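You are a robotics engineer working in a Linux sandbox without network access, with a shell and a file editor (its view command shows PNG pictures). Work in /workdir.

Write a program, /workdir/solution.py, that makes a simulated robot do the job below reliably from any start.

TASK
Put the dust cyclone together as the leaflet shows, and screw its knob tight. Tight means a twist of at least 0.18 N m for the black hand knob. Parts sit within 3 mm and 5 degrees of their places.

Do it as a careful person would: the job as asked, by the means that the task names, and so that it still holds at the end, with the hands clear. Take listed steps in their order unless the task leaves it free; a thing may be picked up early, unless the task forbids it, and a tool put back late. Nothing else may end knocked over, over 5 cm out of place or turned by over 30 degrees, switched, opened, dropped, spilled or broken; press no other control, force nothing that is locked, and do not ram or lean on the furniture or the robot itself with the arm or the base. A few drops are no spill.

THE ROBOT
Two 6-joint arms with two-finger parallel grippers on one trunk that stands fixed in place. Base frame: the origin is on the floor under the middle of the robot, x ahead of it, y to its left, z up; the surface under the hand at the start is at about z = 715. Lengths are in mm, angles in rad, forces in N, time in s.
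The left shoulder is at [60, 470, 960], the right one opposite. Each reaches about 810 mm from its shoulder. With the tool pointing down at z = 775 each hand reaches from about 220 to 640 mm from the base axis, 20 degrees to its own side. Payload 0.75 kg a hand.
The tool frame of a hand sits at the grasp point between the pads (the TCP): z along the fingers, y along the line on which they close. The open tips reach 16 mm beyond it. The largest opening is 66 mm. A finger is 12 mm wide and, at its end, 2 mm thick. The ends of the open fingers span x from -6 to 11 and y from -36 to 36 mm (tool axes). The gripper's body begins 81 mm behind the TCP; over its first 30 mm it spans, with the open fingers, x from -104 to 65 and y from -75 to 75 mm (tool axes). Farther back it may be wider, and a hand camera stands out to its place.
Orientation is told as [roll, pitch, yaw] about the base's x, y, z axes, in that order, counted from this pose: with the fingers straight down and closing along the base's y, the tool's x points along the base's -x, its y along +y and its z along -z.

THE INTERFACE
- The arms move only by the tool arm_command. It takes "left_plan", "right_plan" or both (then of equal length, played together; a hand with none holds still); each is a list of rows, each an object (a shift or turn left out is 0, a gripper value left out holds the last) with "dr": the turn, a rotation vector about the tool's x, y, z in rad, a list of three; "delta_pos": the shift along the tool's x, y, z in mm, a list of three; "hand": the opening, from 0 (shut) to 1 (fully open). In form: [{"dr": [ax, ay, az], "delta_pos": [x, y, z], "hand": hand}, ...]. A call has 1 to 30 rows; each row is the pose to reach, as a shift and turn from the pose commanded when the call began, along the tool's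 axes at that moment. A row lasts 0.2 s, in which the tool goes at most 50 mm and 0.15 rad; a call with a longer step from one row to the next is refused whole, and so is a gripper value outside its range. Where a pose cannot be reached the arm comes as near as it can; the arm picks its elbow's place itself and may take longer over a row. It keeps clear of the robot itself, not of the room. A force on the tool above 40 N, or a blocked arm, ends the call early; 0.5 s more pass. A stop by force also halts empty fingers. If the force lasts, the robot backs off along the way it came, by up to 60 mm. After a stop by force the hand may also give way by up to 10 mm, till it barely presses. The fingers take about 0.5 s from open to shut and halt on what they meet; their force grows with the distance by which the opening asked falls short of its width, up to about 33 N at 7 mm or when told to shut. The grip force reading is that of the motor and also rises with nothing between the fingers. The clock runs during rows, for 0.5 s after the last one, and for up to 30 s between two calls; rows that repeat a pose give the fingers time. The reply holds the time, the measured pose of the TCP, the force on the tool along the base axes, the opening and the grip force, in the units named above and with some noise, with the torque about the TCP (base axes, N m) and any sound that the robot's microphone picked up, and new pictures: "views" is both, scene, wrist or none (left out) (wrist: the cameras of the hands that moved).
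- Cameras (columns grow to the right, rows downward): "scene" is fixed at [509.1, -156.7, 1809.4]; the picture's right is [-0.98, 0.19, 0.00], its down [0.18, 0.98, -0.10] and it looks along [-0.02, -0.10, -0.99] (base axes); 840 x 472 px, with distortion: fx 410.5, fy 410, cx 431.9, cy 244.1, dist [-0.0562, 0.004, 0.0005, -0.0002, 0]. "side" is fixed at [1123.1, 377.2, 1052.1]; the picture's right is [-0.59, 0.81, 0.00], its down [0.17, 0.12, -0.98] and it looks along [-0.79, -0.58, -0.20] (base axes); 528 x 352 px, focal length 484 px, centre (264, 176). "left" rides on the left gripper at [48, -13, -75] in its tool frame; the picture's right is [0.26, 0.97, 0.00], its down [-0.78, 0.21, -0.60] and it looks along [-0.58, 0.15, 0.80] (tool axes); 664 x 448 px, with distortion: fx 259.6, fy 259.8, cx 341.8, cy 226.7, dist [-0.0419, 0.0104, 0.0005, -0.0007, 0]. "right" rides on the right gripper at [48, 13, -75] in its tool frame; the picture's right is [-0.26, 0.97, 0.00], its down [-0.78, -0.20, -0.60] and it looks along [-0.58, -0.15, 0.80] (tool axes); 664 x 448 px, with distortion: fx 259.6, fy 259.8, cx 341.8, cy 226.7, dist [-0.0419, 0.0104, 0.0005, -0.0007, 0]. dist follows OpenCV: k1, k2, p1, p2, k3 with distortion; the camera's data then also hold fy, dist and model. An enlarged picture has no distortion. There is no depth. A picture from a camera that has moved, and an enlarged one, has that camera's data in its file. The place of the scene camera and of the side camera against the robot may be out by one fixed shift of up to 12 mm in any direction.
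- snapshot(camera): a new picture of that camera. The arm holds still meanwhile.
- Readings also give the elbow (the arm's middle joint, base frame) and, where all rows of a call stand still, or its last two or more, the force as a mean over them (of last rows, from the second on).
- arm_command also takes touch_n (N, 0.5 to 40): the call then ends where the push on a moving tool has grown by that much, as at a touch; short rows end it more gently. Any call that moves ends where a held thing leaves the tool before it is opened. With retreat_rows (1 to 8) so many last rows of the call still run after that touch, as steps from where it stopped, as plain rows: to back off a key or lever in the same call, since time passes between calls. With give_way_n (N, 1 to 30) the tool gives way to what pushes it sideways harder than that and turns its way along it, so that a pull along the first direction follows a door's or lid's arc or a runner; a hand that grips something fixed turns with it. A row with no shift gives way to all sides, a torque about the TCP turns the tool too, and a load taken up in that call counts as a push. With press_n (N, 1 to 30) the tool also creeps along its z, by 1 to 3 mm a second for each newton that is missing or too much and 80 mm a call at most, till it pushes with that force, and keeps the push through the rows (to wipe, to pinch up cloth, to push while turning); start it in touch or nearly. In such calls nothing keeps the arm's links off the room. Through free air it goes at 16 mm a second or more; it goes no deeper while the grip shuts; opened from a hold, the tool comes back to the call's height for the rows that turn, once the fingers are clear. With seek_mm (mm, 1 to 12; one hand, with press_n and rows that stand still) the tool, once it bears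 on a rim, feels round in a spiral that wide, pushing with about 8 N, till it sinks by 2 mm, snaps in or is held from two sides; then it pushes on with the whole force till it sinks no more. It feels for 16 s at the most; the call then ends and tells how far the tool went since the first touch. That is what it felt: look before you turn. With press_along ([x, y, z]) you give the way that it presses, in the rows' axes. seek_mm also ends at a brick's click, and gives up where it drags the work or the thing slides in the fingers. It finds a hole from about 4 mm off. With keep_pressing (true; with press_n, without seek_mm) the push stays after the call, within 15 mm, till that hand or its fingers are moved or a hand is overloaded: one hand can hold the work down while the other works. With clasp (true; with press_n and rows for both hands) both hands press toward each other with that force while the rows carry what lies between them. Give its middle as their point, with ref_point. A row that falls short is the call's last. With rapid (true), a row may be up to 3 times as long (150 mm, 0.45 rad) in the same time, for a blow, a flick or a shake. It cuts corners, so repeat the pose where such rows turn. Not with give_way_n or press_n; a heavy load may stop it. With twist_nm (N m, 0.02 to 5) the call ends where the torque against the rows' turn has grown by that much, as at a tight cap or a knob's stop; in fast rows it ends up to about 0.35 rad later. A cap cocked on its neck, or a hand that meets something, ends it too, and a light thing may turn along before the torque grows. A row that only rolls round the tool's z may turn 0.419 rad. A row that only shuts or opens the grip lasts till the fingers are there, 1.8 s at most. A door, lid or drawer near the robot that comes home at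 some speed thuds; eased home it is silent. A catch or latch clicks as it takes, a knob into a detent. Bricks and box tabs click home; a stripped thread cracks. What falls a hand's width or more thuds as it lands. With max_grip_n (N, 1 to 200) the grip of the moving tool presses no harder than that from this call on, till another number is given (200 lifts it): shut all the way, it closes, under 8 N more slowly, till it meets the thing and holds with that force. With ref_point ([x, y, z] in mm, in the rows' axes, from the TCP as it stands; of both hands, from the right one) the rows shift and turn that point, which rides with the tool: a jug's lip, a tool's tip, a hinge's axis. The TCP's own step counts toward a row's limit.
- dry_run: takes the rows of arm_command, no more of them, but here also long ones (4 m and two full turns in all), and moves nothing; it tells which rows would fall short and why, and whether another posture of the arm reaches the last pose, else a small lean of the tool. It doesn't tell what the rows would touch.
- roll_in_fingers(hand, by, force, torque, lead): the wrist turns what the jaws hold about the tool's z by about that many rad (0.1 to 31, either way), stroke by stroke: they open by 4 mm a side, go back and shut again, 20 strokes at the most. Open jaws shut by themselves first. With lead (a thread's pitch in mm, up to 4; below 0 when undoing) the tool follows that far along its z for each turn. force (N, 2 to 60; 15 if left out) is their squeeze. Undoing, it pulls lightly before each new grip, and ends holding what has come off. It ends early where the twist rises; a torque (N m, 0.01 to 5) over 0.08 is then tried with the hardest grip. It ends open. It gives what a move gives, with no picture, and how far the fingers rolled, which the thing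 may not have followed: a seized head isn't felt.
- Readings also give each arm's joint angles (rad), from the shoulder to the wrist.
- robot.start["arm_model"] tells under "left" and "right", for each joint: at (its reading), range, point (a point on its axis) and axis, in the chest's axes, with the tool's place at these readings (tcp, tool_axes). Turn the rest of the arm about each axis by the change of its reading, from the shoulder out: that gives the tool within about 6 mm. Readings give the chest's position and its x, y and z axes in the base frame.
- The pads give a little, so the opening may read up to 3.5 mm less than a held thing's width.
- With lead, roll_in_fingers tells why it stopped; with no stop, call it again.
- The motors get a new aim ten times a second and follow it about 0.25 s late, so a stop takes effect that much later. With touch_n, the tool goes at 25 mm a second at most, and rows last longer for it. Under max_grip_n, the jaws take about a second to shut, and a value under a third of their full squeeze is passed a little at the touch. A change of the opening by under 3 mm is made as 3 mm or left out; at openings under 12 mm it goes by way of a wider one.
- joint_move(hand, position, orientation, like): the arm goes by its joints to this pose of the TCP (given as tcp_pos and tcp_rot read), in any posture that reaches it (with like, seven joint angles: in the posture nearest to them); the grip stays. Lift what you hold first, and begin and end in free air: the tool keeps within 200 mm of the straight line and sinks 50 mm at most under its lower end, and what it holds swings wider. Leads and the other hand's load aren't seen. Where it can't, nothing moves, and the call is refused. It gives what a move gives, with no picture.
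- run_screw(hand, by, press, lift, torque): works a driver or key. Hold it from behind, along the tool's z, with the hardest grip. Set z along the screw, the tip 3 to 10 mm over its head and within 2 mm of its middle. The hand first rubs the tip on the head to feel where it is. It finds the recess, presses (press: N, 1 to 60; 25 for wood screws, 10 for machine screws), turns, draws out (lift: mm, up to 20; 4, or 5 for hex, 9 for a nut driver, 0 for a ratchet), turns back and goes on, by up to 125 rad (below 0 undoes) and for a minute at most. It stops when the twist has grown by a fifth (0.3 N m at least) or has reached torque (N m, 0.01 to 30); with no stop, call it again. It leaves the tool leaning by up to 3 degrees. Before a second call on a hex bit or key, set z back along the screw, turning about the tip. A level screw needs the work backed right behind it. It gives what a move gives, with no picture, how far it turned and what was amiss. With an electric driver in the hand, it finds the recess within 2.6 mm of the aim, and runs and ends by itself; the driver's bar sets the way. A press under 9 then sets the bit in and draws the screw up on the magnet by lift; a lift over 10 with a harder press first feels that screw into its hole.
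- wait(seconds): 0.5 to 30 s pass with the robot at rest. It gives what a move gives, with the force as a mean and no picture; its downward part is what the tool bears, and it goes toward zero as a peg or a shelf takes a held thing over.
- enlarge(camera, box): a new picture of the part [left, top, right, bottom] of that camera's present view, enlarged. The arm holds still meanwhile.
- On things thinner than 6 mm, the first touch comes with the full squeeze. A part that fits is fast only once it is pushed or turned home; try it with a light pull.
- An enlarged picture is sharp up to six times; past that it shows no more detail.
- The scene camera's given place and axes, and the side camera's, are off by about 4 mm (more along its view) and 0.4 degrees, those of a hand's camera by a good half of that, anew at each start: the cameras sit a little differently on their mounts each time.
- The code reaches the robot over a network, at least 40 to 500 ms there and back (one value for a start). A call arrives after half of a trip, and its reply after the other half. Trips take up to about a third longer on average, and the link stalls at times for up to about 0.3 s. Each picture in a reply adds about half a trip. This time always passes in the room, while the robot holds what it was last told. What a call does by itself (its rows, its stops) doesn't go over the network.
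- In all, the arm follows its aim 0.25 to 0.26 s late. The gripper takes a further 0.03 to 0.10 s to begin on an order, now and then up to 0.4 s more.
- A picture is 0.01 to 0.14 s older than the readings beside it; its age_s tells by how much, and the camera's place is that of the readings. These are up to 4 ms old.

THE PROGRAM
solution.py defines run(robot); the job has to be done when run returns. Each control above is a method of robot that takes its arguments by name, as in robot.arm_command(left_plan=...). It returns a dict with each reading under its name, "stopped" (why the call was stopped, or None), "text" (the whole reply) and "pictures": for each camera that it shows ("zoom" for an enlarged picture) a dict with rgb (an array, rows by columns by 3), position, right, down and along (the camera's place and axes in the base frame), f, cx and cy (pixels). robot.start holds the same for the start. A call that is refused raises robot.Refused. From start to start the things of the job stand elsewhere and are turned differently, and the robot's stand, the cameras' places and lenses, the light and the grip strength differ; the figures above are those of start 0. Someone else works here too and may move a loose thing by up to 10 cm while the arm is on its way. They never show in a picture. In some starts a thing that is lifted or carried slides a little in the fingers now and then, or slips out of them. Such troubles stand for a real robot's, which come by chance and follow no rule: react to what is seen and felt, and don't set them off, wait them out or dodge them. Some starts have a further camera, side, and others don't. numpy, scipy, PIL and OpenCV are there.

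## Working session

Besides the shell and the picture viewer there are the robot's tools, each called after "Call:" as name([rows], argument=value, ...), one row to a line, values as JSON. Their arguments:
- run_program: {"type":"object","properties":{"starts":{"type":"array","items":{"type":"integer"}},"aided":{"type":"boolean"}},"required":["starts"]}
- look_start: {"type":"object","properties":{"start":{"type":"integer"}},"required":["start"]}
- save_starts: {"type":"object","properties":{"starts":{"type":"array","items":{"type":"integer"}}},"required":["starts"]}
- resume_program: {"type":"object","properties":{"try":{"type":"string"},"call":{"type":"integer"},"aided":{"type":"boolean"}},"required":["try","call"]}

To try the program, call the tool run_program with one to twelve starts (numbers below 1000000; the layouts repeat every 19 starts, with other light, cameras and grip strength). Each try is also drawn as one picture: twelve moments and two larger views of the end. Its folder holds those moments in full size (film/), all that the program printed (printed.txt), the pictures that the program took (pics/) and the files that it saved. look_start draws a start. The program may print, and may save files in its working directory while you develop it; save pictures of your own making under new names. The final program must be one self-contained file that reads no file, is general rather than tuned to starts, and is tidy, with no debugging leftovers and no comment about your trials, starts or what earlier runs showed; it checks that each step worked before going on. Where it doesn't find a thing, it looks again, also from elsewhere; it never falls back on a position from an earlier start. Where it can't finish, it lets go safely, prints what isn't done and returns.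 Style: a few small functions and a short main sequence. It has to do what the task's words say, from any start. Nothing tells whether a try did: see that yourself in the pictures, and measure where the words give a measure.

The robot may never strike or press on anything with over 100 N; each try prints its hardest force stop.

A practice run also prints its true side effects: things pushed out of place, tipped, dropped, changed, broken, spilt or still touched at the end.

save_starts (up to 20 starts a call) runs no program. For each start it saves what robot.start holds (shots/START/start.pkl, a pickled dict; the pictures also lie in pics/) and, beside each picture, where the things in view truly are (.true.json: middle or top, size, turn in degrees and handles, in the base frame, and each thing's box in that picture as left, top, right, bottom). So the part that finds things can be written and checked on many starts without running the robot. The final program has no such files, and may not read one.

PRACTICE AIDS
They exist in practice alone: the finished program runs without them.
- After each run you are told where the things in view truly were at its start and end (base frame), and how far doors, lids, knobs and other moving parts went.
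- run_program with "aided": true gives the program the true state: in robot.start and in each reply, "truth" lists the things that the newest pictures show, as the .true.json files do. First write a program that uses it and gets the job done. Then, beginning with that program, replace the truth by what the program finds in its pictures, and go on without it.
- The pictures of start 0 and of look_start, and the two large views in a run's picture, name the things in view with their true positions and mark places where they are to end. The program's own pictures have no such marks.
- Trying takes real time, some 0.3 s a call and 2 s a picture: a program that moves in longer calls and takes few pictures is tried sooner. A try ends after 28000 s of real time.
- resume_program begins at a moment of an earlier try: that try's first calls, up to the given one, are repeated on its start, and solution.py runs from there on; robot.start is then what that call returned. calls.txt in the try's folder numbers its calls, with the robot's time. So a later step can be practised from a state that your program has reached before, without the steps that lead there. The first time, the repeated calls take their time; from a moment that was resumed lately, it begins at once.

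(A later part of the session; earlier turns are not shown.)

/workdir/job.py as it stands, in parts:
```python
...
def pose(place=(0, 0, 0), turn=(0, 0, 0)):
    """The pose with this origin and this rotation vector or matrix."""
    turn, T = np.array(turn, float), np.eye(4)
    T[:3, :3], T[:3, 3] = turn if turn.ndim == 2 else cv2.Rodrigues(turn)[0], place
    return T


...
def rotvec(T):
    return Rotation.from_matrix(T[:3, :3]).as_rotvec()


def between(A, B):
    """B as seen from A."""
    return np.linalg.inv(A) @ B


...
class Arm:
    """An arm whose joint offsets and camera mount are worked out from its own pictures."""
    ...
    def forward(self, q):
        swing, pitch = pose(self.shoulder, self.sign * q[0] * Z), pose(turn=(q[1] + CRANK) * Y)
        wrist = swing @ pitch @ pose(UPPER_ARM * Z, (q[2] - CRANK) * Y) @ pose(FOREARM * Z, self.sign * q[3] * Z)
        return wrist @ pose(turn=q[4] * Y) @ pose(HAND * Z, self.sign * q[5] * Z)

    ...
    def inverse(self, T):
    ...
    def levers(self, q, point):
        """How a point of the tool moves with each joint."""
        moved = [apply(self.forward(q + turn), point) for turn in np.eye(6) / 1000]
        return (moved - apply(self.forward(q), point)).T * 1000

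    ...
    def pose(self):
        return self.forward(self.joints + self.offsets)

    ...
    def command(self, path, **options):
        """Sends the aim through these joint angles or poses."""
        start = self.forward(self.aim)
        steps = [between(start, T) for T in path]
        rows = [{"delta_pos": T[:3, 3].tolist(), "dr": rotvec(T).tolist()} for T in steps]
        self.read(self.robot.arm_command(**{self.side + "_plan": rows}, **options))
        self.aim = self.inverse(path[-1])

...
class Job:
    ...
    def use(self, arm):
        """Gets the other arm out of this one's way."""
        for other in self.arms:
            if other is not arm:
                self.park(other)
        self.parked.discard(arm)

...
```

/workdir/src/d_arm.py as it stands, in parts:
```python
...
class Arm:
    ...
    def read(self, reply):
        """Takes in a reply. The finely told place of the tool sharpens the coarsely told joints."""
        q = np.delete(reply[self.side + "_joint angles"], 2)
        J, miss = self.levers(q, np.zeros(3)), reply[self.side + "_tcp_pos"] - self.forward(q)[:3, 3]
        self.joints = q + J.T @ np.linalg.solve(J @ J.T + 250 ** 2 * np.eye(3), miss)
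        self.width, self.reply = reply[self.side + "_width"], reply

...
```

Call:
run_program(starts=[17,8], aided=true)

```text
start 17: the program ran to its end; ended at 218 s after 158 calls; force stops 0; side effects: none; picture: runs/013_start17/film.png
truly, at the start (base frame, mm): orange cone middle [410.0, 70.0, 749.0], turned 94.0 degrees; pleated filter middle [335.0, 213.0, 753.0], turned 10.0 degrees; mesh sleeve middle [395.0, -120.0, 753.0], turned 4.0 degrees; clear dome middle [365.0, -225.0, 774.0], turned -90.0 degrees; black hand knob middle [384.0, 135.0, 737.0], turned -119.0 degrees; cyclone foot middle [354.0, -20.0, 797.0], turned -90.0 degrees; grey job board middle [335.0, -20.0, 729.0], turned -90.0 degrees; black hand vacuum plug middle [545.0, -50.0, 734.0], turned -25.0 degrees; hand vacuum cord middle [526.0, -325.0, 721.0]; grit crumb middle [626.0, 61.0, 718.0], turned -130.0 degrees; steel parts dish middle [650.0, 225.0, 723.0], turned 94.0 degrees
truly, at the end (base frame, mm): orange cone middle [410.0, 70.0, 749.0], turned 94.0 degrees; pleated filter middle [335.0, 213.0, 753.0], turned 10.0 degrees; mesh sleeve middle [395.0, -120.0, 753.0], turned 4.0 degrees; clear dome middle [365.0, -225.0, 774.0], turned -90.0 degrees; black hand knob middle [384.0, 135.0, 737.0], turned -119.0 degrees; cyclone foot middle [354.0, -20.0, 797.0], turned -90.0 degrees; grey job board middle [335.0, -20.0, 729.0], turned -90.0 degrees; black hand vacuum plug middle [545.0, -50.0, 734.0], turned -25.0 degrees; grit crumb middle [626.0, 61.0, 718.0], turned -130.0 degrees; grit crumb by the sockets middle [589.0, 173.0, 718.0], turned 22.0 degrees; grit crumb by the sockets middle [589.0, 190.0, 717.0], turned -29.0 degrees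; cyclone leaflet middle [342.0, -550.0, 848.0], turned -96.0 degrees; steel parts dish middle [650.0, 225.0, 723.0], turned 94.0 degrees; hand vacuum cord middle [526.0, -325.0, 721.0]; hand vacuum switch middle [711.0, -350.0, 864.0], turned to -11.0 degrees (shut -11.0, open 11.0); silver hand vacuum middle [634.0, -343.0, 797.0], turned 85.0 degrees
truly, parts that move: hand vacuum switch turns from -11 (shut) to 11 (open) degrees: -11 at the start, -11 to -11 on the way, -11 at the end; dust cup release button slides from 0 (shut) to 3 (open) mm: -0 at the start, -0 to -0 on the way, -0 at the end; fan rotor turns from 0 (shut) to 360 (open) degrees: -0 at the start, -0 to -0 on the way, -0 at the end

start 8: the program ran to its end; ended at 189 s after 158 calls; force stops 0; side effects: none; picture: runs/013_start8/film.png
truly, at the start (base frame, mm): orange cone middle [274.0, 93.0, 749.0], turned 38.0 degrees; pleated filter middle [398.0, -6.0, 753.0], turned -76.0 degrees; mesh sleeve middle [400.0, -229.0, 753.0], turned 77.0 degrees; clear dome middle [315.0, -342.0, 774.0], turned -99.0 degrees; black hand knob middle [429.0, 133.0, 737.0], turned 167.0 degrees; cyclone foot middle [354.0, -120.0, 797.0], turned -90.0 degrees; grey job board middle [335.0, -120.0, 729.0], turned -90.0 degrees; black hand vacuum plug middle [545.0, -150.0, 734.0], turned -25.0 degrees; hand vacuum cord middle [526.0, -425.0, 721.0]
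truly, at the end (base frame, mm): orange cone middle [274.0, 93.0, 749.0], turned 38.0 degrees; pleated filter middle [398.0, -6.0, 753.0], turned -76.0 degrees; mesh sleeve middle [400.0, -229.0, 753.0], turned 77.0 degrees; clear dome middle [315.0, -342.0, 774.0], turned -99.0 degrees; black hand knob middle [429.0, 133.0, 737.0], turned 167.0 degrees; cyclone foot middle [354.0, -120.0, 797.0], turned -90.0 degrees; grit crumb by the sockets middle [589.0, 73.0, 718.0], turned 22.0 degrees; grey job board middle [335.0, -120.0, 729.0], turned -90.0 degrees; black hand vacuum plug middle [545.0, -150.0, 734.0], turned -25.0 degrees; steel parts dish middle [650.0, 125.0, 723.0], turned 94.0 degrees; hand vacuum cord middle [526.0, -425.0, 721.0]; cyclone leaflet middle [339.0, -649.0, 848.0], turned -90.0 degrees; hand vacuum switch middle [711.0, -450.0, 864.0], turned to -11.0 degrees (shut -11.0, open 11.0); silver hand vacuum middle [634.0, -443.0, 797.0], turned 85.0 degrees; dust cup release button middle [712.0, -424.0, 826.0], slid to -0.0 (shut 0.0, open 3.0); fan speed knob middle [770.0, -594.0, 975.0], turned to 0.0 degrees (shut 0.0, open 100.0)
truly, parts that move: hand vacuum switch turns from -11 (shut) to 11 (open) degrees: -11 at the start, -11 to -11 on the way, -11 at the end; dust cup release button slides from 0 (shut) to 3 (open) mm: -0 at the start, -0 to -0 on the way, -0 at the end; fan speed knob turns from 0 (shut) to 100 (open) degrees: 0 at the start, 0 to 0 on the way, 0 at the end
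```

```bash
cd /workdir && cat > tmp/fr.py <<'E'
import sys,pickle,glob; sys.path[:0]=['/workdir','/workdir/tmp']
from job import *
np.set_printoptions(suppress=True,precision=2,linewidth=200)
a=Arm.__new__(Arm); a.sign=-1; a.shoulder=np.array([60,470,960.])
def tau(e):
    T=a.forward(e['q']); J=a.levers(e['q'],np.zeros(3))/1000
    W=np.transpose([T[:3,:3]@rotvec(between(T,a.forward(e['q']+d/1000)))*1000 for d in np.eye(6)])
    return J.T@e['f']+W.T@e['t']
W,H=330,260
im=np.full((H*4,W*6,3),255,np.uint8)
for r,f in enumerate(sorted(glob.glob('runs/013*/log.pkl'))):
    L=pickle.load(open(f,'rb'))
    lag=np.array([e['aim']-e['q'] for e in L])*1000; ta=np.array([tau(e) for e in L]); q=np.array([e['q'] for e in L])*1000
    dq=np.diff(q,axis=0,prepend=q[:1]); seg=np.arange(len(L))//(len(L)//3); hold=np.array([e['hold'] for e in L])
    for j in range(6):
        out=[]
        for s in range(3):
            m=(seg==s)&(np.arange(len(L))%(len(L)//3)>0); c=np.polyfit(lag[m,j],ta[m,j],1); res=(ta[m,j]-np.polyval(c,lag[m,j]))/c[0]
            up,dn=m&(dq[:,j]>3),m&(dq[:,j]<-3)
            out.append(f'k={c[0]*1000:6.1f} zero={-c[1]/c[0]:5.1f} res={res.std():.1f}/{res[hold[m]>0].std():.1f} up={lag[up,j].mean():5.1f}±{lag[up,j].std():.1f} dn={lag[dn,j].mean():5.1f}±{lag[dn,j].std():.1f}')
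        print(j,' | '.join(out))
        for i in range(len(L)):
            col=[(255,0,0),(0,160,0),(0,0,255)][seg[i]]
            cv2.circle(im,(int(j*W+W/2+lag[i,j]*6),int(2*r*H+H/2-ta[i,j]*(60 if j<3 else 500))),2,col,-1)
            cv2.circle(im,(int(j*W+W/2+lag[i,j]*6),int((2*r+1)*H+H/2-np.clip(dq[i,j],-30,30)*4)),2,col,-1)
        for k in (0,1):
            cv2.line(im,(j*W+W//2,(2*r+k)*H),(j*W+W//2,(2*r+k+1)*H),(150,150,150)); cv2.line(im,(j*W+10,(2*r+k)*H+H//2),(j*W+W-10,(2*r+k)*H+H//2),(150,150,150))
cv2.imwrite('tmp/a.png',im)
E
python3 tmp/fr.py
```

```text
0 k= -41.9 zero= -0.1 res=6.4/6.6 up=  4.0±1.8 dn= -3.0±2.4 | k= -39.1 zero=  0.5 res=5.9/6.4 up=  6.1±2.2 dn= -4.8±1.7 | k= -31.1 zero=  2.3 res=10.8/11.9 up=  4.6±1.6 dn= -3.6±1.8
1 k=  -6.5 zero=  4.9 res=187.6/203.6 up= -0.9±4.7 dn=-26.6±4.1 | k= -54.4 zero=  7.2 res=12.6/9.6 up=  8.2±3.7 dn=-12.3±2.4 | k= -52.7 zero=  0.5 res=17.6/16.4 up=  5.6±3.5 dn=-21.5±3.3
2 k=-123.2 zero=  5.9 res=17.8/15.8 up= 13.2±7.6 dn=  7.0±8.2 | k=-187.9 zero=  2.2 res=5.0/4.1 up=  8.7±3.3 dn= -4.7±3.4 | k=-180.8 zero=  0.5 res=6.7/8.9 up=  5.3±3.5 dn= -5.1±5.8
3 k= -17.3 zero=  4.2 res=7.4/7.1 up=  4.8±1.6 dn=  1.6±2.1 | k= -16.7 zero= -0.9 res=10.1/8.3 up= -1.5±2.5 dn= -6.3±3.0 | k= -17.6 zero=  3.8 res=7.1/7.5 up=  2.7±3.6 dn= -1.1±3.2
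4 k=-158.0 zero= -9.9 res=10.4/13.1 up= -7.5±3.9 dn= -6.4±6.7 | k= -84.5 zero=  2.0 res=8.0/10.9 up=  1.6±3.3 dn=  1.7±5.3 | k= -72.5 zero= -3.4 res=15.3/16.8 up= -1.6±3.8 dn= -2.6±3.7
5 k= -11.5 zero=  0.5 res=3.3/3.5 up=  6.4±2.1 dn= -4.3±2.5 | k= -13.2 zero=  5.5 res=4.3/4.8 up= 10.7±3.4 dn=  0.5±3.6 | k= -13.5 zero=  2.0 res=4.4/3.2 up=  5.4±3.6 dn= -2.7±3.7
0 k= -19.9 zero= -0.6 res=12.7/11.7 up=  3.0±1.9 dn= -3.1±1.2 | k= -35.7 zero=  0.1 res=6.0/4.7 up=  4.3±2.0 dn= -5.6±1.5 | k= -32.1 zero=  2.6 res=7.9/8.5 up=  5.2±1.3 dn= -2.0±1.0
1 k=  -8.8 zero= 31.4 res=116.7/108.7 up= -0.1±4.7 dn=-26.9±2.4 | k= -60.8 zero=  4.8 res=8.8/8.9 up=  9.5±2.1 dn=-12.1±1.5 | k= -55.2 zero= -0.1 res=15.9/14.3 up=  7.5±2.8 dn=-21.4±2.1
2 k=-136.4 zero=  7.4 res=13.9/15.2 up= 14.1±5.6 dn=  6.6±5.0 | k=-179.1 zero=  1.0 res=3.6/3.8 up=  6.9±1.6 dn= -5.1±2.2 | k=-152.3 zero= -3.6 res=7.0/4.9 up=  5.1±4.5 dn= -9.6±6.0
3 k= -22.4 zero=  0.9 res=4.7/4.2 up=  1.7±1.9 dn= -2.2±1.6 | k= -11.5 zero= -4.9 res=12.1/10.5 up= -9.6±3.0 dn=-11.7±2.5 | k=  -7.5 zero=  2.1 res=12.9/13.8 up= -0.7±3.1 dn= -4.3±3.0
4 k=-143.1 zero= -8.1 res=11.1/12.0 up= -6.9±3.7 dn= -5.7±4.5 | k= -56.4 zero=  0.6 res=10.8/11.0 up=  1.4±3.3 dn=  1.6±3.4 | k=  18.6 zero= 13.8 res=55.8/55.4 up= -0.4±3.5 dn=  0.8±4.1
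5 k= -15.8 zero= -0.1 res=2.2/2.3 up=  3.7±1.4 dn= -4.5±2.2 | k=  -8.9 zero=  7.9 res=6.1/6.4 up= 10.8±4.0 dn=  3.0±3.4 | k=  -8.1 zero=  2.6 res=7.1/6.4 up=  4.9±2.9 dn= -1.3±2.6
```

View /workdir/tmp/a.png

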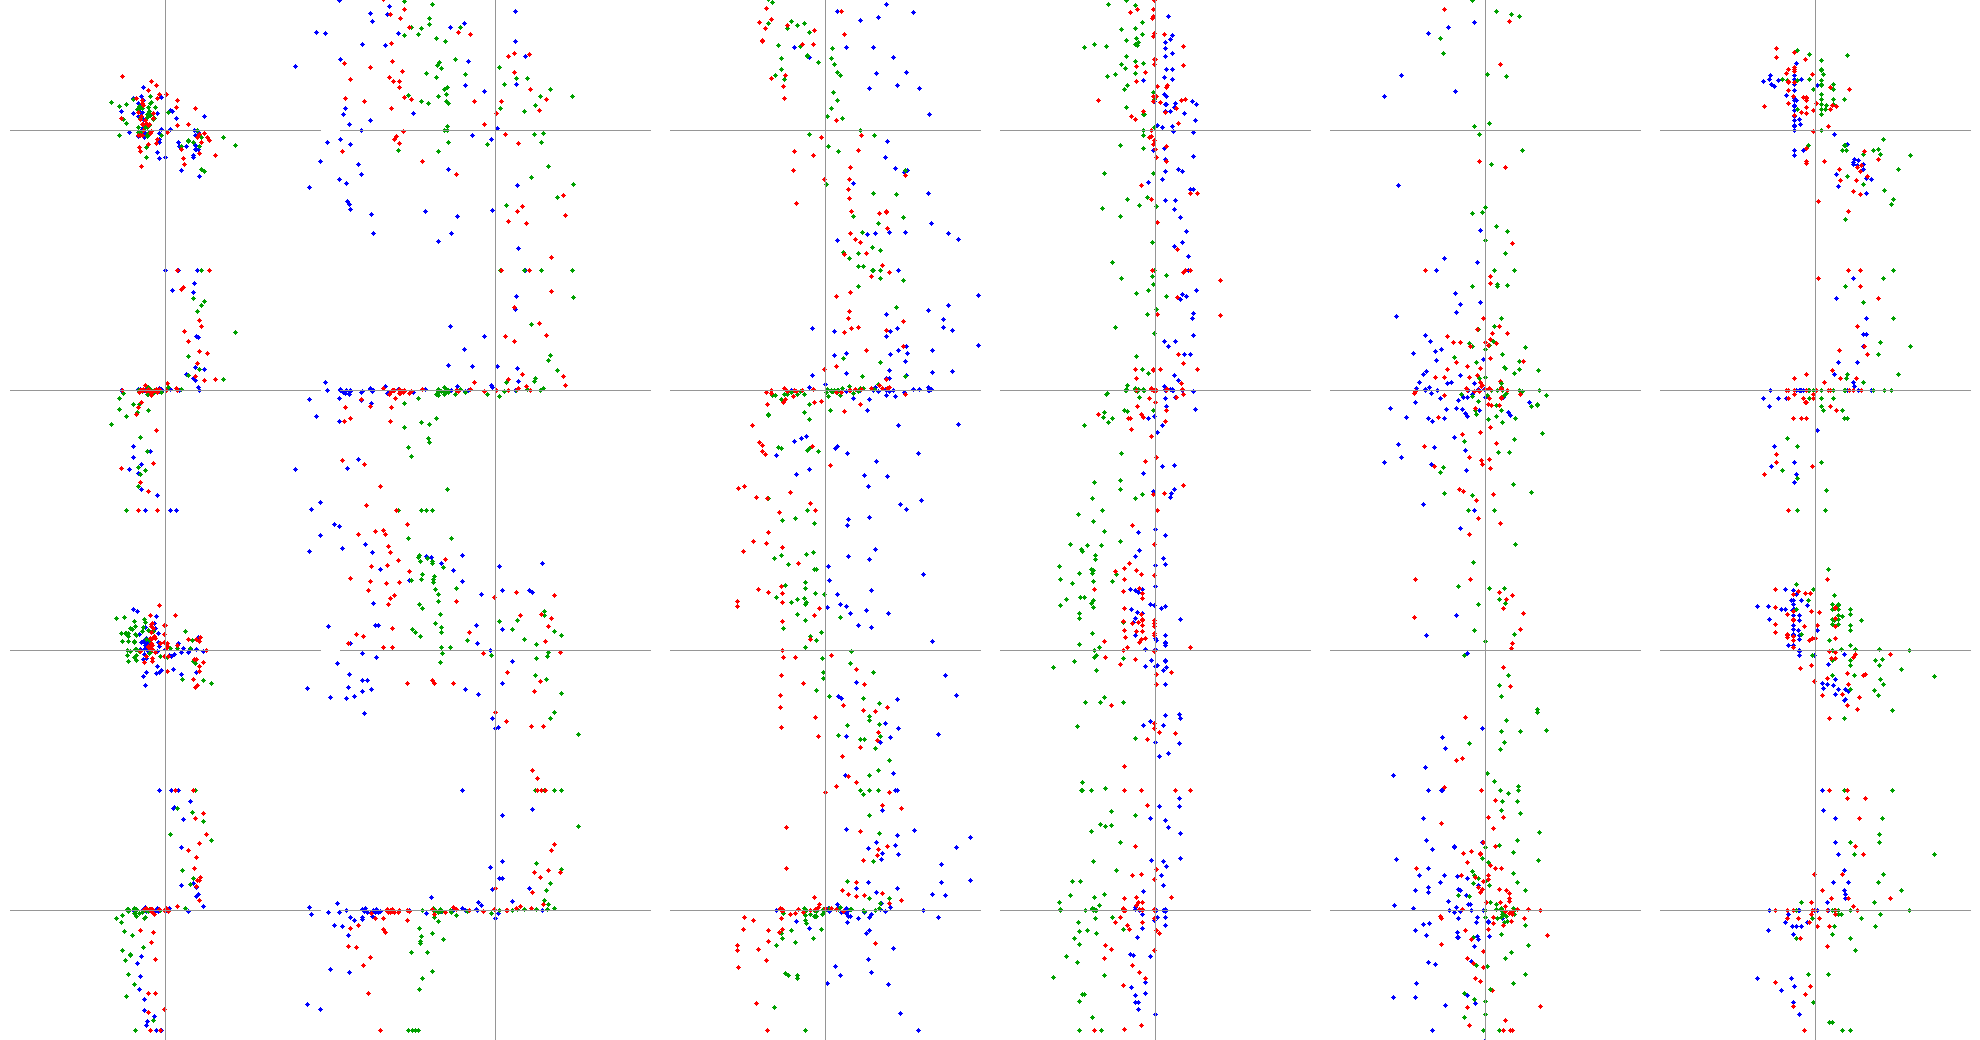

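```bash
cd /workdir && cat > tmp/fr2.py <<'E'
exec(open('tmp/fr.py').read().split('W,H=')[0])
for f in sorted(glob.glob('runs/013*/log.pkl')):
    L=pickle.load(open(f,'rb')); n=len(L)//3
    lag=np.array([e['aim']-e['q'] for e in L])*1000; q=np.array([e['q'] for e in L])*1000; aim=lag+q
    dq=np.diff(q,axis=0,prepend=q[:1]); da=np.diff(aim,axis=0,prepend=q[:1])
    for s in range(3):
        m=np.arange(s*n+2,s*n+25)
        for j in (3,4):
            A=np.c_[np.delete(lag[m],j,1),np.sign(dq[m,j]),da[m,j],np.ones(len(m))]; c=np.linalg.lstsq(A,lag[m,j],rcond=None)[0]
            print('seg',s,'joint',j,c,'res',(A@c-lag[m,j]).std().round(2),'std',lag[m,j].std().round(2))
L=pickle.load(open('runs/013_start17/log.pkl','rb'))
for i in list(range(n,n+52)):
    e=L[i]; print(i,e['hold'],'da',np.round((e['aim']-L[i-1]['aim'])*1000,1),'dq',np.round((e['q']-L[i-1]['q'])*1000,1),'lag',np.round((e['aim']-e['q'])*1000,1),e['f'],e['t'])
E
python3 tmp/fr2.py
```

```text
seg 0 joint 3 [-0.23  0.05  0.05 -0.07  0.08 -0.35  0.09  2.81] res 1.13 std 2.31
seg 0 joint 4 [ 0.09 -0.05 -0.24  0.14  0.28 -0.76  0.13 -7.07] res 2.68 std 3.92
seg 1 joint 3 [ 0.18  0.   -0.11  0.13 -0.07  0.99  0.08 -4.46] res 2.02 std 3.47
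seg 1 joint 4 [ 0.16 -0.11 -0.18 -0.48  0.03 -2.34  0.19 -0.61] res 2.75 std 4.04
seg 2 joint 3 [ 0.32  0.01 -0.07  0.1   0.12  2.56  0.01  0.41] res 2.26 std 3.59
seg 2 joint 4 [-0.56  0.04  0.04  0.11 -0.01 -0.18  0.38 -2.19] res 2.9 std 4.82
seg 0 joint 3 [-0.2   0.03 -0.06  0.07  0.11 -0.64  0.11  1.2 ] res 1.09 std 2.42
seg 0 joint 4 [ 0.36 -0.05 -0.19  0.99  0.03 -2.3   0.16 -6.28] res 2.77 std 3.94
seg 1 joint 3 [ -0.11   0.06   0.13   0.16  -0.11   1.76   0.   -10.64] res 1.78 std 2.63
seg 1 joint 4 [-0.13 -0.04 -0.2  -0.24  0.09 -1.6   0.13 -1.99] res 2.67 std 3.08
seg 2 joint 3 [ 0.1   0.02 -0.05  0.   -0.17  0.34  0.09 -2.5 ] res 2.3 std 3.27
seg 2 joint 4 [-0.02  0.11 -0.19 -0.07  0.12 -1.27  0.24 -1.1 ] res 2.16 std 3.77
52 0 da [-281.6 -377.7 1159.9    0.  -797.3 -281.6] dq [-278.5 -389.4 1161.3    5.2 -795.8 -282. ] lag [ -6.4 -12.3   9.3  -2.1   1.6  -3. ] [4.3, -5.6, -4.2] [0.07, 0.05, 0.04]
53 0 da [  4.1  -8.1 -31.4  -1.3  -8.4  14.6] dq [  0.2  -8.2 -14.4   1.1  -7.5   0. ] lag [ -2.5 -12.2  -7.7  -4.5   0.6  11.6] [-0.8, 0.9, -3.8] [0.1, 0.04, -0.12]
54 3 da [ -7.8  10.   17.4  -4.8   8.3 -34.6] dq [ -5.7  -1.    3.4  -1.2   5.7 -25. ] lag [-4.6 -1.2  6.2 -8.1  3.3  2. ] [2.9, -4.0, -1.3] [0.04, 0.02, 0.05]
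55 0 da [  7.5  -4.3  -5.5 -22.7   5.5  16. ] dq [  0.2  -0.6   0.2 -24.9   5.3   4. ] lag [ 2.7 -4.9  0.5 -5.8  3.4 14. ] [1.2, 0.2, -3.1] [-0.08, -0.07, -0.08]
56 3 da [-10.6  -2.9  49.5  28.2  -4.5 -16.1] dq [-5.1  0.2 42.  28.  -1.5 -7. ] lag [-2.8 -8.1  8.  -5.6  0.4  4.9] [4.2, -5.4, -4.3] [0.07, 0.04, 0.06]
57 0 da [ 27.8  26.  -12.4   1.2   8.7  25.1] dq [19.6  8.7 -1.1 -1.8 11.7 22. ] lag [ 5.4  9.2 -3.3 -2.6 -2.6  8. ] [-4.8, 4.9, 1.1] [-0.04, -0.08, -0.11]
58 3 da [-13.2 -24.1 -41.9  11.8 -29.9  -8.2] dq [ -0.8  -2.1 -42.3  15.7 -25.8   0. ] lag [ -6.9 -12.8  -3.   -6.6  -6.7  -0.2] [-1.1, 0.1, -3.6] [0.11, 0.06, 0.08]
59 0 da [-10.4 -20.   34.4 -14.8  15.7  10.3] dq [ -8.5 -24.9  25.8 -15.8  -0.1   2. ] lag [-8.9 -7.9  5.7 -5.5  9.2  8. ] [4.4, -5.5, -3.2] [-0.04, -0.01, -0.05]
60 3 da [ -3.5  54.7  -4.3  -3.3 -15.8 -24.7] dq [ -4.8  39.   -0.2  -0.9  -5.2 -12. ] lag [-7.5  7.8  1.6 -7.9 -1.5 -4.6] [-2.6, 2.3, 2.5] [0.03, 0.1, 0.1]
61 0 da [ 19.9 -32.4 -10.5  25.4   6.9   9.7] dq [ 8.4 -9.5 -5.5 18.8  6.9  0. ] lag [  4.  -15.1  -3.4  -1.2  -1.4   5.1] [-1.0, 1.7, -5.3] [-0.03, -0.08, -0.03]
62 3 da [-19.9  14.3  -6.3 -27.1  -3.4  17.8] dq [-11.9  -1.6  -1.3 -22.6  -6.7  12. ] lag [-4.   0.8 -8.3 -5.7  1.9 10.9] [-0.5, 0.8, -2.3] [-0.01, 0.08, -0.05]
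63 0 da [ 16.3 -23.9  13.6  -8.2  11.9   8.8] dq [  2.5 -12.   -0.3  -5.5   4.8   9. ] lag [  9.7 -11.1   5.6  -8.3   9.   10.6] [5.4, -4.2, -4.5] [-0.08, -0.08, -0.04]
64 3 da [ -8.5  62.7 -15.7  22.5   2.9 -11. ] dq [ 0.6 38.7 -1.3 14.2 11.2 -5. ] lag [ 0.6 12.9 -8.8 -0.1  0.7  4.6] [-4.5, 3.1, 1.1] [0.0, 0.01, -0.04]
65 0 da [ -1.8 -64.6  -1.3  29.8   1.2 -34.9] dq [ -0.6 -40.2  -7.5  29.8  -0.2 -32. ] lag [ -0.7 -11.5  -2.7  -0.1   2.2   1.8] [1.5, -1.2, -3.2] [0.05, 0.04, 0.04]
66 3 da [ -8.2  27.9   6.1 -20.5  11.3  25.2] dq [-3.5  7.4  0.4 -8.8 12.1 11. ] lag [ -5.3   9.    3.  -11.7   1.4  16. ] [-2.1, 0.2, 2.3] [-0.07, -0.01, -0.05]
67 0 da [  2.2 -37.9  -3.3 -34.    2.1  23.5] dq [ -0.  -14.4  -0.6 -37.   -4.2  28. ] lag [ -3.  -14.5   0.3  -8.7   7.7  11.5] [3.7, -1.5, -3.1] [-0.03, 0.05, -0.02]
68 3 da [-10.   -4.  -17.6   6.1 -45.3 -36.9] dq [ -6.6  -3.3 -14.7   0.1 -34.7 -20. ] lag [ -6.4 -15.2  -2.6  -2.7  -2.8  -5.4] [-1.9, 0.9, -3.1] [0.04, 0.1, 0.1]
69 0 da [32.6 18.8 43.3  5.7 51.1 18.1] dq [14.3  1.8 27.5  4.1 43.4  0. ] lag [11.8  1.9 13.1 -1.2  4.8 12.7] [2.4, -0.6, 2.4] [0.02, -0.09, -0.15]
70 3 da [-21.4  65.2 -19.5  -8.8 -16.4  -3.2] dq [ -2.1  66.3  -3.7  -5.4 -15.6   4. ] lag [-7.5  0.9 -2.6 -4.5  4.   5.5] [-5.2, 3.5, 2.3] [-0.01, 0.08, -0.09]
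71 0 da [ 18.5 -78.2  18.6  24.9  -9.1   2.7] dq [  5.1 -61.3   6.9  20.   -8.    3. ] lag [  5.8 -16.1   9.2   0.3   2.9   5.2] [5.7, -4.0, -2.0] [0.04, 0.01, -0.04]
72 3 da [-24.2  73.5 -24.9 -15.7  -4.2  -6.9] dq [-15.4  52.6  -6.3  -6.8 -10.8  -7. ] lag [-3.   4.9 -9.4 -8.6  9.5  5.3] [-5.6, 3.6, 2.7] [0.04, 0.11, 0.15]
73 0 da [ 10.5 -35.5   1.5   3.2  -3.7  -6.5] dq [  3.7 -16.7  -1.1  -5.1  -0.4   0. ] lag [  3.9 -13.9  -6.8  -0.3   6.3  -1.2] [0.6, 0.3, -4.8] [-0.01, 0.03, -0.03]
74 3 da [ 35.2   6.2  -2.8 -13.8   4.6  10.9] dq [32.9 -1.2 -2.3 -7.   5.2  0. ] lag [ 6.1 -6.5 -7.3 -7.1  5.7  9.7] [0.5, 2.2, -2.7] [-0.02, 0.02, -0.04]
75 0 da [-34.7 -40.2  -8.3  33.1  15.   -4.8] dq [-24.1 -36.3  -6.2  26.3  18.    0. ] lag [ -4.5 -10.4  -9.4  -0.3   2.7   5. ] [-2.0, 0.6, -5.1] [-0.04, -0.07, -0.03]
76 3 da [ -3.3   4.8 -27.2 -15.7 -16.   -8.5] dq [ -3.5   0.1 -27.2  -8.2 -15.6  -5. ] lag [-4.2 -5.7 -9.4 -7.7  2.3  1.5] [-3.5, 1.5, -2.9] [0.02, 0.06, 0.11]
77 0 da [32.8 41.9 78.4 28.6 41.2 43.5] dq [22.  23.1 61.  24.  42.  32. ] lag [ 6.6 13.1  8.1 -3.1  1.6 13. ] [2.8, 0.7, 1.6] [-0.04, -0.09, -0.14]
78 0 da [-30. -30. -30. -30. -30. -30.] dq [-20.2  -7.1 -14.6 -23.1 -26.3 -18. ] lag [ -3.2  -9.8  -7.3 -10.1  -2.1   1. ] [-1.0, 0.3, -3.6] [0.03, 0.09, 0.12]
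79 0 da [ 0. 11.  0. -0.  0.  0.] dq [-0.2 -0.4 -1.1 -5.1 -4.   0. ] lag [-3.   1.6 -6.2 -5.   1.9  1. ] [-2.5, 2.8, -0.2] [0.01, 0.09, 0.14]
80 0 da [-0.  2.  0.  0. -0. -0.] dq [-0.1 -0.1 -0.6 -0.  -1.3  0. ] lag [-3.   3.6 -5.6 -5.   3.2  1. ] [-3.6, 2.1, -0.7] [-0.02, -0.06, 0.04]
81 0 da [ 0.  2.  0. -0. -0.  0.] dq [-0.5  0.2 -1.1 -0.2  0.5  0. ] lag [-2.5  5.5 -4.5 -4.8  2.7  1. ] [-3.9, 1.5, -0.8] [-0.05, -0.06, 0.09]
82 0 da [-0.  2.  0. -0.  0. -0.] dq [ 0.  -0.1 -0.4  0.  -0.2  0. ] lag [-2.5  7.6 -4.1 -4.8  2.9  1. ] [-3.0, 1.3, 0.2] [0.09, 0.08, 0.07]
83 0 da [0. 2. 0. 0. 0. 0.] dq [-0.1  2.9 -5.1 -0.   8.   0. ] lag [-2.4  6.7  0.9 -4.8 -5.1  1. ] [-5.5, 3.8, 1.6] [-0.05, -0.09, 0.07]
84 0 da [ 0.  2.  0.  0. -0.  0.] dq [-0.1  2.2 -0.3 -0.  -1.2  0. ] lag [-2.3  6.5  1.2 -4.7 -3.8  1. ] [-4.1, 1.6, 2.2] [0.04, 0.02, 0.09]
85 0 da [-0.  2.  0. -0. -0. -0.] dq [-0.   0.4 -1.4 -0.  -1.7  0. ] lag [-2.2  8.1  2.6 -4.7 -2.1  1. ] [-2.1, 1.8, 1.6] [0.03, 0.05, 0.04]
86 0 da [30.  7. 30. 30. 30. 30.] dq [23.   4.8 20.6 23.4 25.8 26. ] lag [ 4.8 10.4 12.   1.9  2.1  5. ] [1.7, -0.1, 2.4] [-0.04, -0.07, -0.18]
87 0 da [-30. -30. -30. -30. -30. -30.] dq [-21.2  -8.7 -15.  -26.1 -20.5 -22. ] lag [ -4.  -10.9  -3.   -2.   -7.4  -3. ] [-0.9, -0.3, -4.7] [0.04, 0.11, 0.1]
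88 0 da [ 0. -0.  7. -0. -0.  0.] dq [ -1.1  -1.5  -0.8  -0.  -12.3  -4. ] lag [-3.  -9.4  4.8 -2.   4.9  1. ] [3.8, -3.7, -3.8] [0.06, 0.02, 0.03]
89 0 da [0. 0. 2. 0. 0. 0.] dq [-0.1  0.1  0.4 -0.  -3.8  0. ] lag [-2.9 -9.5  6.4 -2.   8.7  1. ] [4.9, -4.1, -1.6] [0.11, 0.05, 0.03]
90 0 da [ 0.  0.  2. -0.  0.  0.] dq [ 0.  -1.1  0.2  0.  10.8  0. ] lag [-2.9 -8.4  8.2 -2.  -2.1  1. ] [1.1, -0.8, -2.6] [-0.01, -0.04, 0.04]
91 0 da [ 0.  0.  2. -0. -0. -0.] dq [-0.3 -0.6  1.3 -0.1 -7.2  0. ] lag [-2.7 -7.8  9.  -1.9  5.1  1. ] [2.7, -3.6, -1.3] [0.07, 0.01, 0.06]
92 0 da [-0.  0.  2.  0.  0. -0.] dq [-0.3  0.5  7.9 -0.1 -3.6  0. ] lag [-2.4 -8.3  3.1 -1.8  8.8  1. ] [3.4, -5.5, -2.6] [0.05, 0.07, 0.1]
93 0 da [ 0. -0.  2. -0.  0.  0.] dq [-0.2 -0.5  0.9 -0.1 -1.5  0. ] lag [-2.2 -7.9  4.2 -1.7 10.3  1. ] [4.8, -4.4, -2.7] [0.09, 0.06, 0.05]
94 0 da [ 0. -0.  2.  0.  0. -0.] dq [ 0.6 -0.2  0.3  0.2 10.2  0. ] lag [-2.8 -7.7  5.9 -1.9  0.   1. ] [0.6, -0.3, -1.8] [-0.07, -0.05, 0.0]
95 0 da [30. 30. 11. 30. 30. 30.] dq [21.1 16.3  3.5 28.4 26.2 18. ] lag [ 6.   6.  13.4 -0.4  3.8 13. ] [1.0, 0.1, 1.7] [-0.04, -0.09, -0.14]
96 0 da [-30. -30. -30. -30. -30. -30.] dq [-19.5 -13.1 -15.5 -27.2 -19.3 -14. ] lag [ -4.5 -10.9  -1.1  -3.2  -6.9  -3. ] [-0.5, 0.0, -4.5] [0.02, 0.11, 0.16]
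97 0 da [0. 0. 0. 0. 3. 0.] dq [-0.1 -1.1 -1.7 -0.  -2.8 -2. ] lag [-4.4 -9.7  0.6 -3.1 -1.1 -1. ] [1.4, -2.0, -3.3] [0.06, 0.06, 0.15]
98 0 da [ 0.  0.  0. -0.  2.  0.] dq [-0.2 -0.1 -0.4 -0.1 -0.2  0. ] lag [-4.2 -9.6  1.  -3.1  1.1 -1. ] [-0.3, -1.6, -3.1] [0.06, 0.09, 0.1]
99 0 da [ 0.  0.  0.  0.  2. -0.] dq [-0.4 -0.3 -0.   0.2  3.1 -2. ] lag [-3.7 -9.3  1.1 -3.3  0.   1. ] [-2.2, 0.2, -2.5] [-0.02, -0.06, 0.12]
100 0 da [0. 0. 0. 0. 2. 0.] dq [-1.  -0.4 -0.3 -0.4  3.  -2. ] lag [-2.7 -8.8  1.3 -2.9 -1.   3. ] [-0.8, -0.5, -2.9] [-0.02, -0.05, 0.08]
101 0 da [ 0.  0.  0. -0.  2.  0.] dq [-0.9 -0.7 -0.7  0.4  0.3  0. ] lag [-1.8 -8.2  2.  -3.3  0.7  3. ] [-0.9, -0.2, -4.1] [-0.02, -0.09, 0.09]
102 0 da [ 0.  0.  0. -0.  2. -0.] dq [-0.1 -0.2 -0.  -0.  -1.   0. ] lag [-1.7 -8.   2.  -3.3  3.6  3. ] [-0.6, -0.4, -1.7] [0.08, 0.03, 0.06]
103 0 da [0. 0. 0. 0. 2. 0.] dq [-0.2  0.  -0.2 -0.1 -0.1  0. ] lag [-1.5 -8.   2.2 -3.2  5.8  3. ] [0.7, -2.2, -2.7] [-0.01, -0.07, 0.05]
```

```bash
cd /workdir && cat > solution.py <<'E'
import sys,os,time,pickle; sys.path.insert(0,'/workdir')
import hooks
from job import *
def run(robot):
    J=Job(robot); arm=J.arms[0]; J.use(arm)
    def go(q,mode,n=1):
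        a=arm.aim.copy(); q0=arm.joints.copy(); T=arm.forward(q)
        if mode=='plain': arm.command([arm.forward(a+(q-a)*s) for s in np.arange(1,n+1)/n])
        elif mode=='roll': arm.command([T@pose(turn=.05*Z),T])
        else:
            arm.read(robot.joint_move(hand='left',position=T[:3,3].tolist(),orientation=Rotation.from_matrix(T[:3,:3]*[-1,1,-1]).as_euler('xyz').tolist(),like=arm.reply['left_joint angles'])); arm.aim=q
        print(mode,'da',np.round((q-a)*1000,1),'dq',np.round((arm.joints-q0)*1000,1),'lag',np.round((q-arm.joints)*1000,1),arm.reply['left_wrist_force'],arm.reply['clock'])
    q0=arm.inverse(pose([350,60,900],-.85*Z)@pose(turn=np.pi*Y)); go(q0,'plain',25)
    E=np.eye(6)/1000
    for mode in ('roll','joint'):
        go(q0+E[2]*-6,mode)
        for i in range(7): go(arm.aim+2*E[2],mode)
        go(q0,mode)
        for j in (4,3):
            for d in (2,2,2,2,2,-2,-2,-2,-2,-2): go(arm.aim+d*E[j],mode)
E

```

```text
(no output)
```

Call:
run_program(starts=[17], aided=true)

```text
start 17: the program ran to its end; ended at 76 s after 61 calls; force stops 0; side effects: none; picture: runs/014_start17/film.png
truly, at the start (base frame, mm): orange cone middle [410.0, 70.0, 749.0], turned 94.0 degrees; pleated filter middle [335.0, 213.0, 753.0], turned 10.0 degrees; mesh sleeve middle [395.0, -120.0, 753.0], turned 4.0 degrees; clear dome middle [365.0, -225.0, 774.0], turned -90.0 degrees; black hand knob middle [384.0, 135.0, 737.0], turned -119.0 degrees; cyclone foot middle [354.0, -20.0, 797.0], turned -90.0 degrees; grey job board middle [335.0, -20.0, 729.0], turned -90.0 degrees; black hand vacuum plug middle [545.0, -50.0, 734.0], turned -25.0 degrees; hand vacuum cord middle [526.0, -325.0, 721.0]; grit crumb middle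 [626.0, 61.0, 718.0], turned -130.0 degrees; steel parts dish middle [650.0, 225.0, 723.0], turned 94.0 degrees
truly, at the end (base frame, mm): orange cone middle [410.0, 70.0, 749.0], turned 94.0 degrees; pleated filter middle [335.0, 213.0, 753.0], turned 10.0 degrees; mesh sleeve middle [395.0, -120.0, 753.0], turned 4.0 degrees; clear dome middle [365.0, -225.0, 774.0], turned -90.0 degrees; black hand knob middle [384.0, 135.0, 737.0], turned -119.0 degrees; cyclone foot middle [354.0, -20.0, 797.0], turned -90.0 degrees; grey job board middle [335.0, -20.0, 729.0], turned -90.0 degrees; black hand vacuum plug middle [545.0, -50.0, 734.0], turned -25.0 degrees; cyclone leaflet middle [342.0, -550.0, 848.0], turned -96.0 degrees; grit crumb middle [626.0, 61.0, 718.0], turned -130.0 degrees; hand vacuum cord middle [526.0, -325.0, 721.0]; steel parts dish middle [650.0, 225.0, 723.0], turned 94.0 degrees; hand vacuum switch middle [711.0, -350.0, 864.0], turned to -11.0 degrees (shut -11.0, open 11.0); silver hand vacuum middle [634.0, -343.0, 797.0], turned 85.0 degrees; yellow desk fan middle [698.0, -552.0, 862.0], turned 89.0 degrees; fan rotor middle [714.0, -552.0, 870.0], turned to -0.0 degrees (shut 0.0, open 360.0)
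truly, parts that move: hand vacuum switch turns from -11 (shut) to 11 (open) degrees: -11 at the start, -11 to -11 on the way, -11 at the end; dust cup release button slides from 0 (shut) to 3 (open) mm: -0 at the start, -0 to -0 on the way, -0 at the end; fan rotor turns from 0 (shut) to 360 (open) degrees: -0 at the start, -0 to -0 on the way, -0 at the end
.1 -0.2 -0.  -0.1  0. ] lag [  0.8 -11.9 -11.7   2.1  -3.4   6.5] [-3.9, 4.7, -0.5] 57.2
joint da [0. 0. 0. 0. 2. 0.] dq [ 0.1  0.6 -1.2  0.   0.4  0. ] lag [  0.7 -12.4 -10.5   2.1  -1.8   6.5] [-3.4, 5.7, 0.7] 58.2
joint da [0. 0. 0. 0. 2. 0.] dq [ 0.1  0.2 -0.1  0.1 -1.2  0. ] lag [  0.6 -12.6 -10.4   2.    1.4   6.5] [-0.2, 2.0, 0.4] 59.2
joint da [0. 0. 0. 0. 2. 0.] dq [0. 0. 0. 0. 0. 0.] lag [  0.6 -12.6 -10.4   2.    3.4   6.5] [-1.3, 1.8, 0.5] 60.1
joint da [0. 0. 0. 0. 2. 0.] dq [0.1 0.1 0.1 0.  0.  0. ] lag [  0.5 -12.7 -10.5   2.    5.3   6.5] [0.2, 1.9, 0.5] 61.2
joint da [ 0.  0.  0.  0. -2.  0.] dq [0. 0. 0. 0. 0. 0.] lag [  0.5 -12.7 -10.5   2.    3.3   6.5] [0.0, 1.5, 0.7] 62.2
joint da [ 0.  0.  0.  0. -2.  0.] dq [-0.   0.8 -0.7 -0.   6.   0. ] lag [  0.5 -13.5  -9.9   2.   -4.7   6.5] [-4.7, 7.6, -1.0] 63.2
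joint da [ 0.  0.  0.  0. -2.  0.] dq [ 0.1 -0.1 -0.1  0.  -0.1  0. ] lag [  0.4 -13.4  -9.7   2.   -6.7   6.5] [-5.7, 7.2, -0.3] 64.2
joint da [ 0.  0.  0.  0. -2.  0.] dq [-0.1  0.  -0.3 -0.1 -8.2  0. ] lag [  0.5 -13.4  -9.5   2.   -0.4   6.5] [-1.6, 2.0, 1.0] 65.2
joint da [ 0.  0.  0.  0. -2.  0.] dq [-0.   0.1  0.   0.  -0.   0. ] lag [  0.5 -13.5  -9.5   2.   -2.4   6.5] [-0.9, 2.1, 0.7] 66.2
joint da [0. 0. 0. 2. 0. 0.] dq [0. 0. 0. 0. 0. 0.] lag [  0.5 -13.5  -9.5   4.   -2.4   6.5] [-2.8, 4.5, 0.1] 67.2
joint da [0. 0. 0. 2. 0. 0.] dq [-0. -0. -0.  5. -4.  0.] lag [  0.6 -13.5  -9.5   1.    1.6   6.5] [1.6, -1.4, 1.0] 68.2
joint da [0. 0. 0. 2. 0. 0.] dq [ 0.2  0.   0.3  0.1 -0.8  2. ] lag [  0.4 -13.6  -9.8   3.    2.4   4.5] [-0.1, 0.7, -0.3] 69.2
joint da [0. 0. 0. 2. 0. 0.] dq [0.1 0.1 0.1 0.  0.  0. ] lag [  0.3 -13.7  -9.9   4.9   2.4   4.5] [0.3, -0.4, 0.7] 70.2
joint da [0. 0. 0. 2. 0. 0.] dq [-0. -0.  0. -0.  1.  2.] lag [  0.3 -13.7  -9.9   6.9   1.3   2.5] [-2.1, 3.0, 0.2] 71.2
joint da [ 0.  0.  0. -2.  0.  0.] dq [ 0.1  0.  -0.1  0.  -0.1  0. ] lag [  0.2 -13.7  -9.8   4.9   1.5   2.5] [-1.7, 2.2, -0.5] 72.2
joint da [ 0.  0.  0. -2.  0.  0.] dq [0. 0. 0. 0. 0. 0.] lag [  0.2 -13.7  -9.8   2.9   1.5   2.5] [-1.2, 2.8, -1.0] 73.2
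joint da [ 0.  0.  0. -2.  0.  0.] dq [0. 0. 0. 0. 0. 0.] lag [  0.2 -13.7  -9.8   0.9   1.5   2.5] [0.0, 0.5, -0.2] 74.2
joint da [ 0.  0.  0. -2.  0.  0.] dq [-0.6  0.1  0.1 -1.2  0.   0. ] lag [  0.9 -13.8  -9.9   0.1   1.4   2.5] [0.6, -1.0, 1.8] 75.2
joint da [ 0.  0.  0. -2.  0.  0.] dq [ 0.6 -0.  -0.  -1.8 -0.   0. ] lag [  0.3 -13.8  -9.9  -0.1   1.4   2.5] [1.2, -1.7, 0.4] 76.2
```

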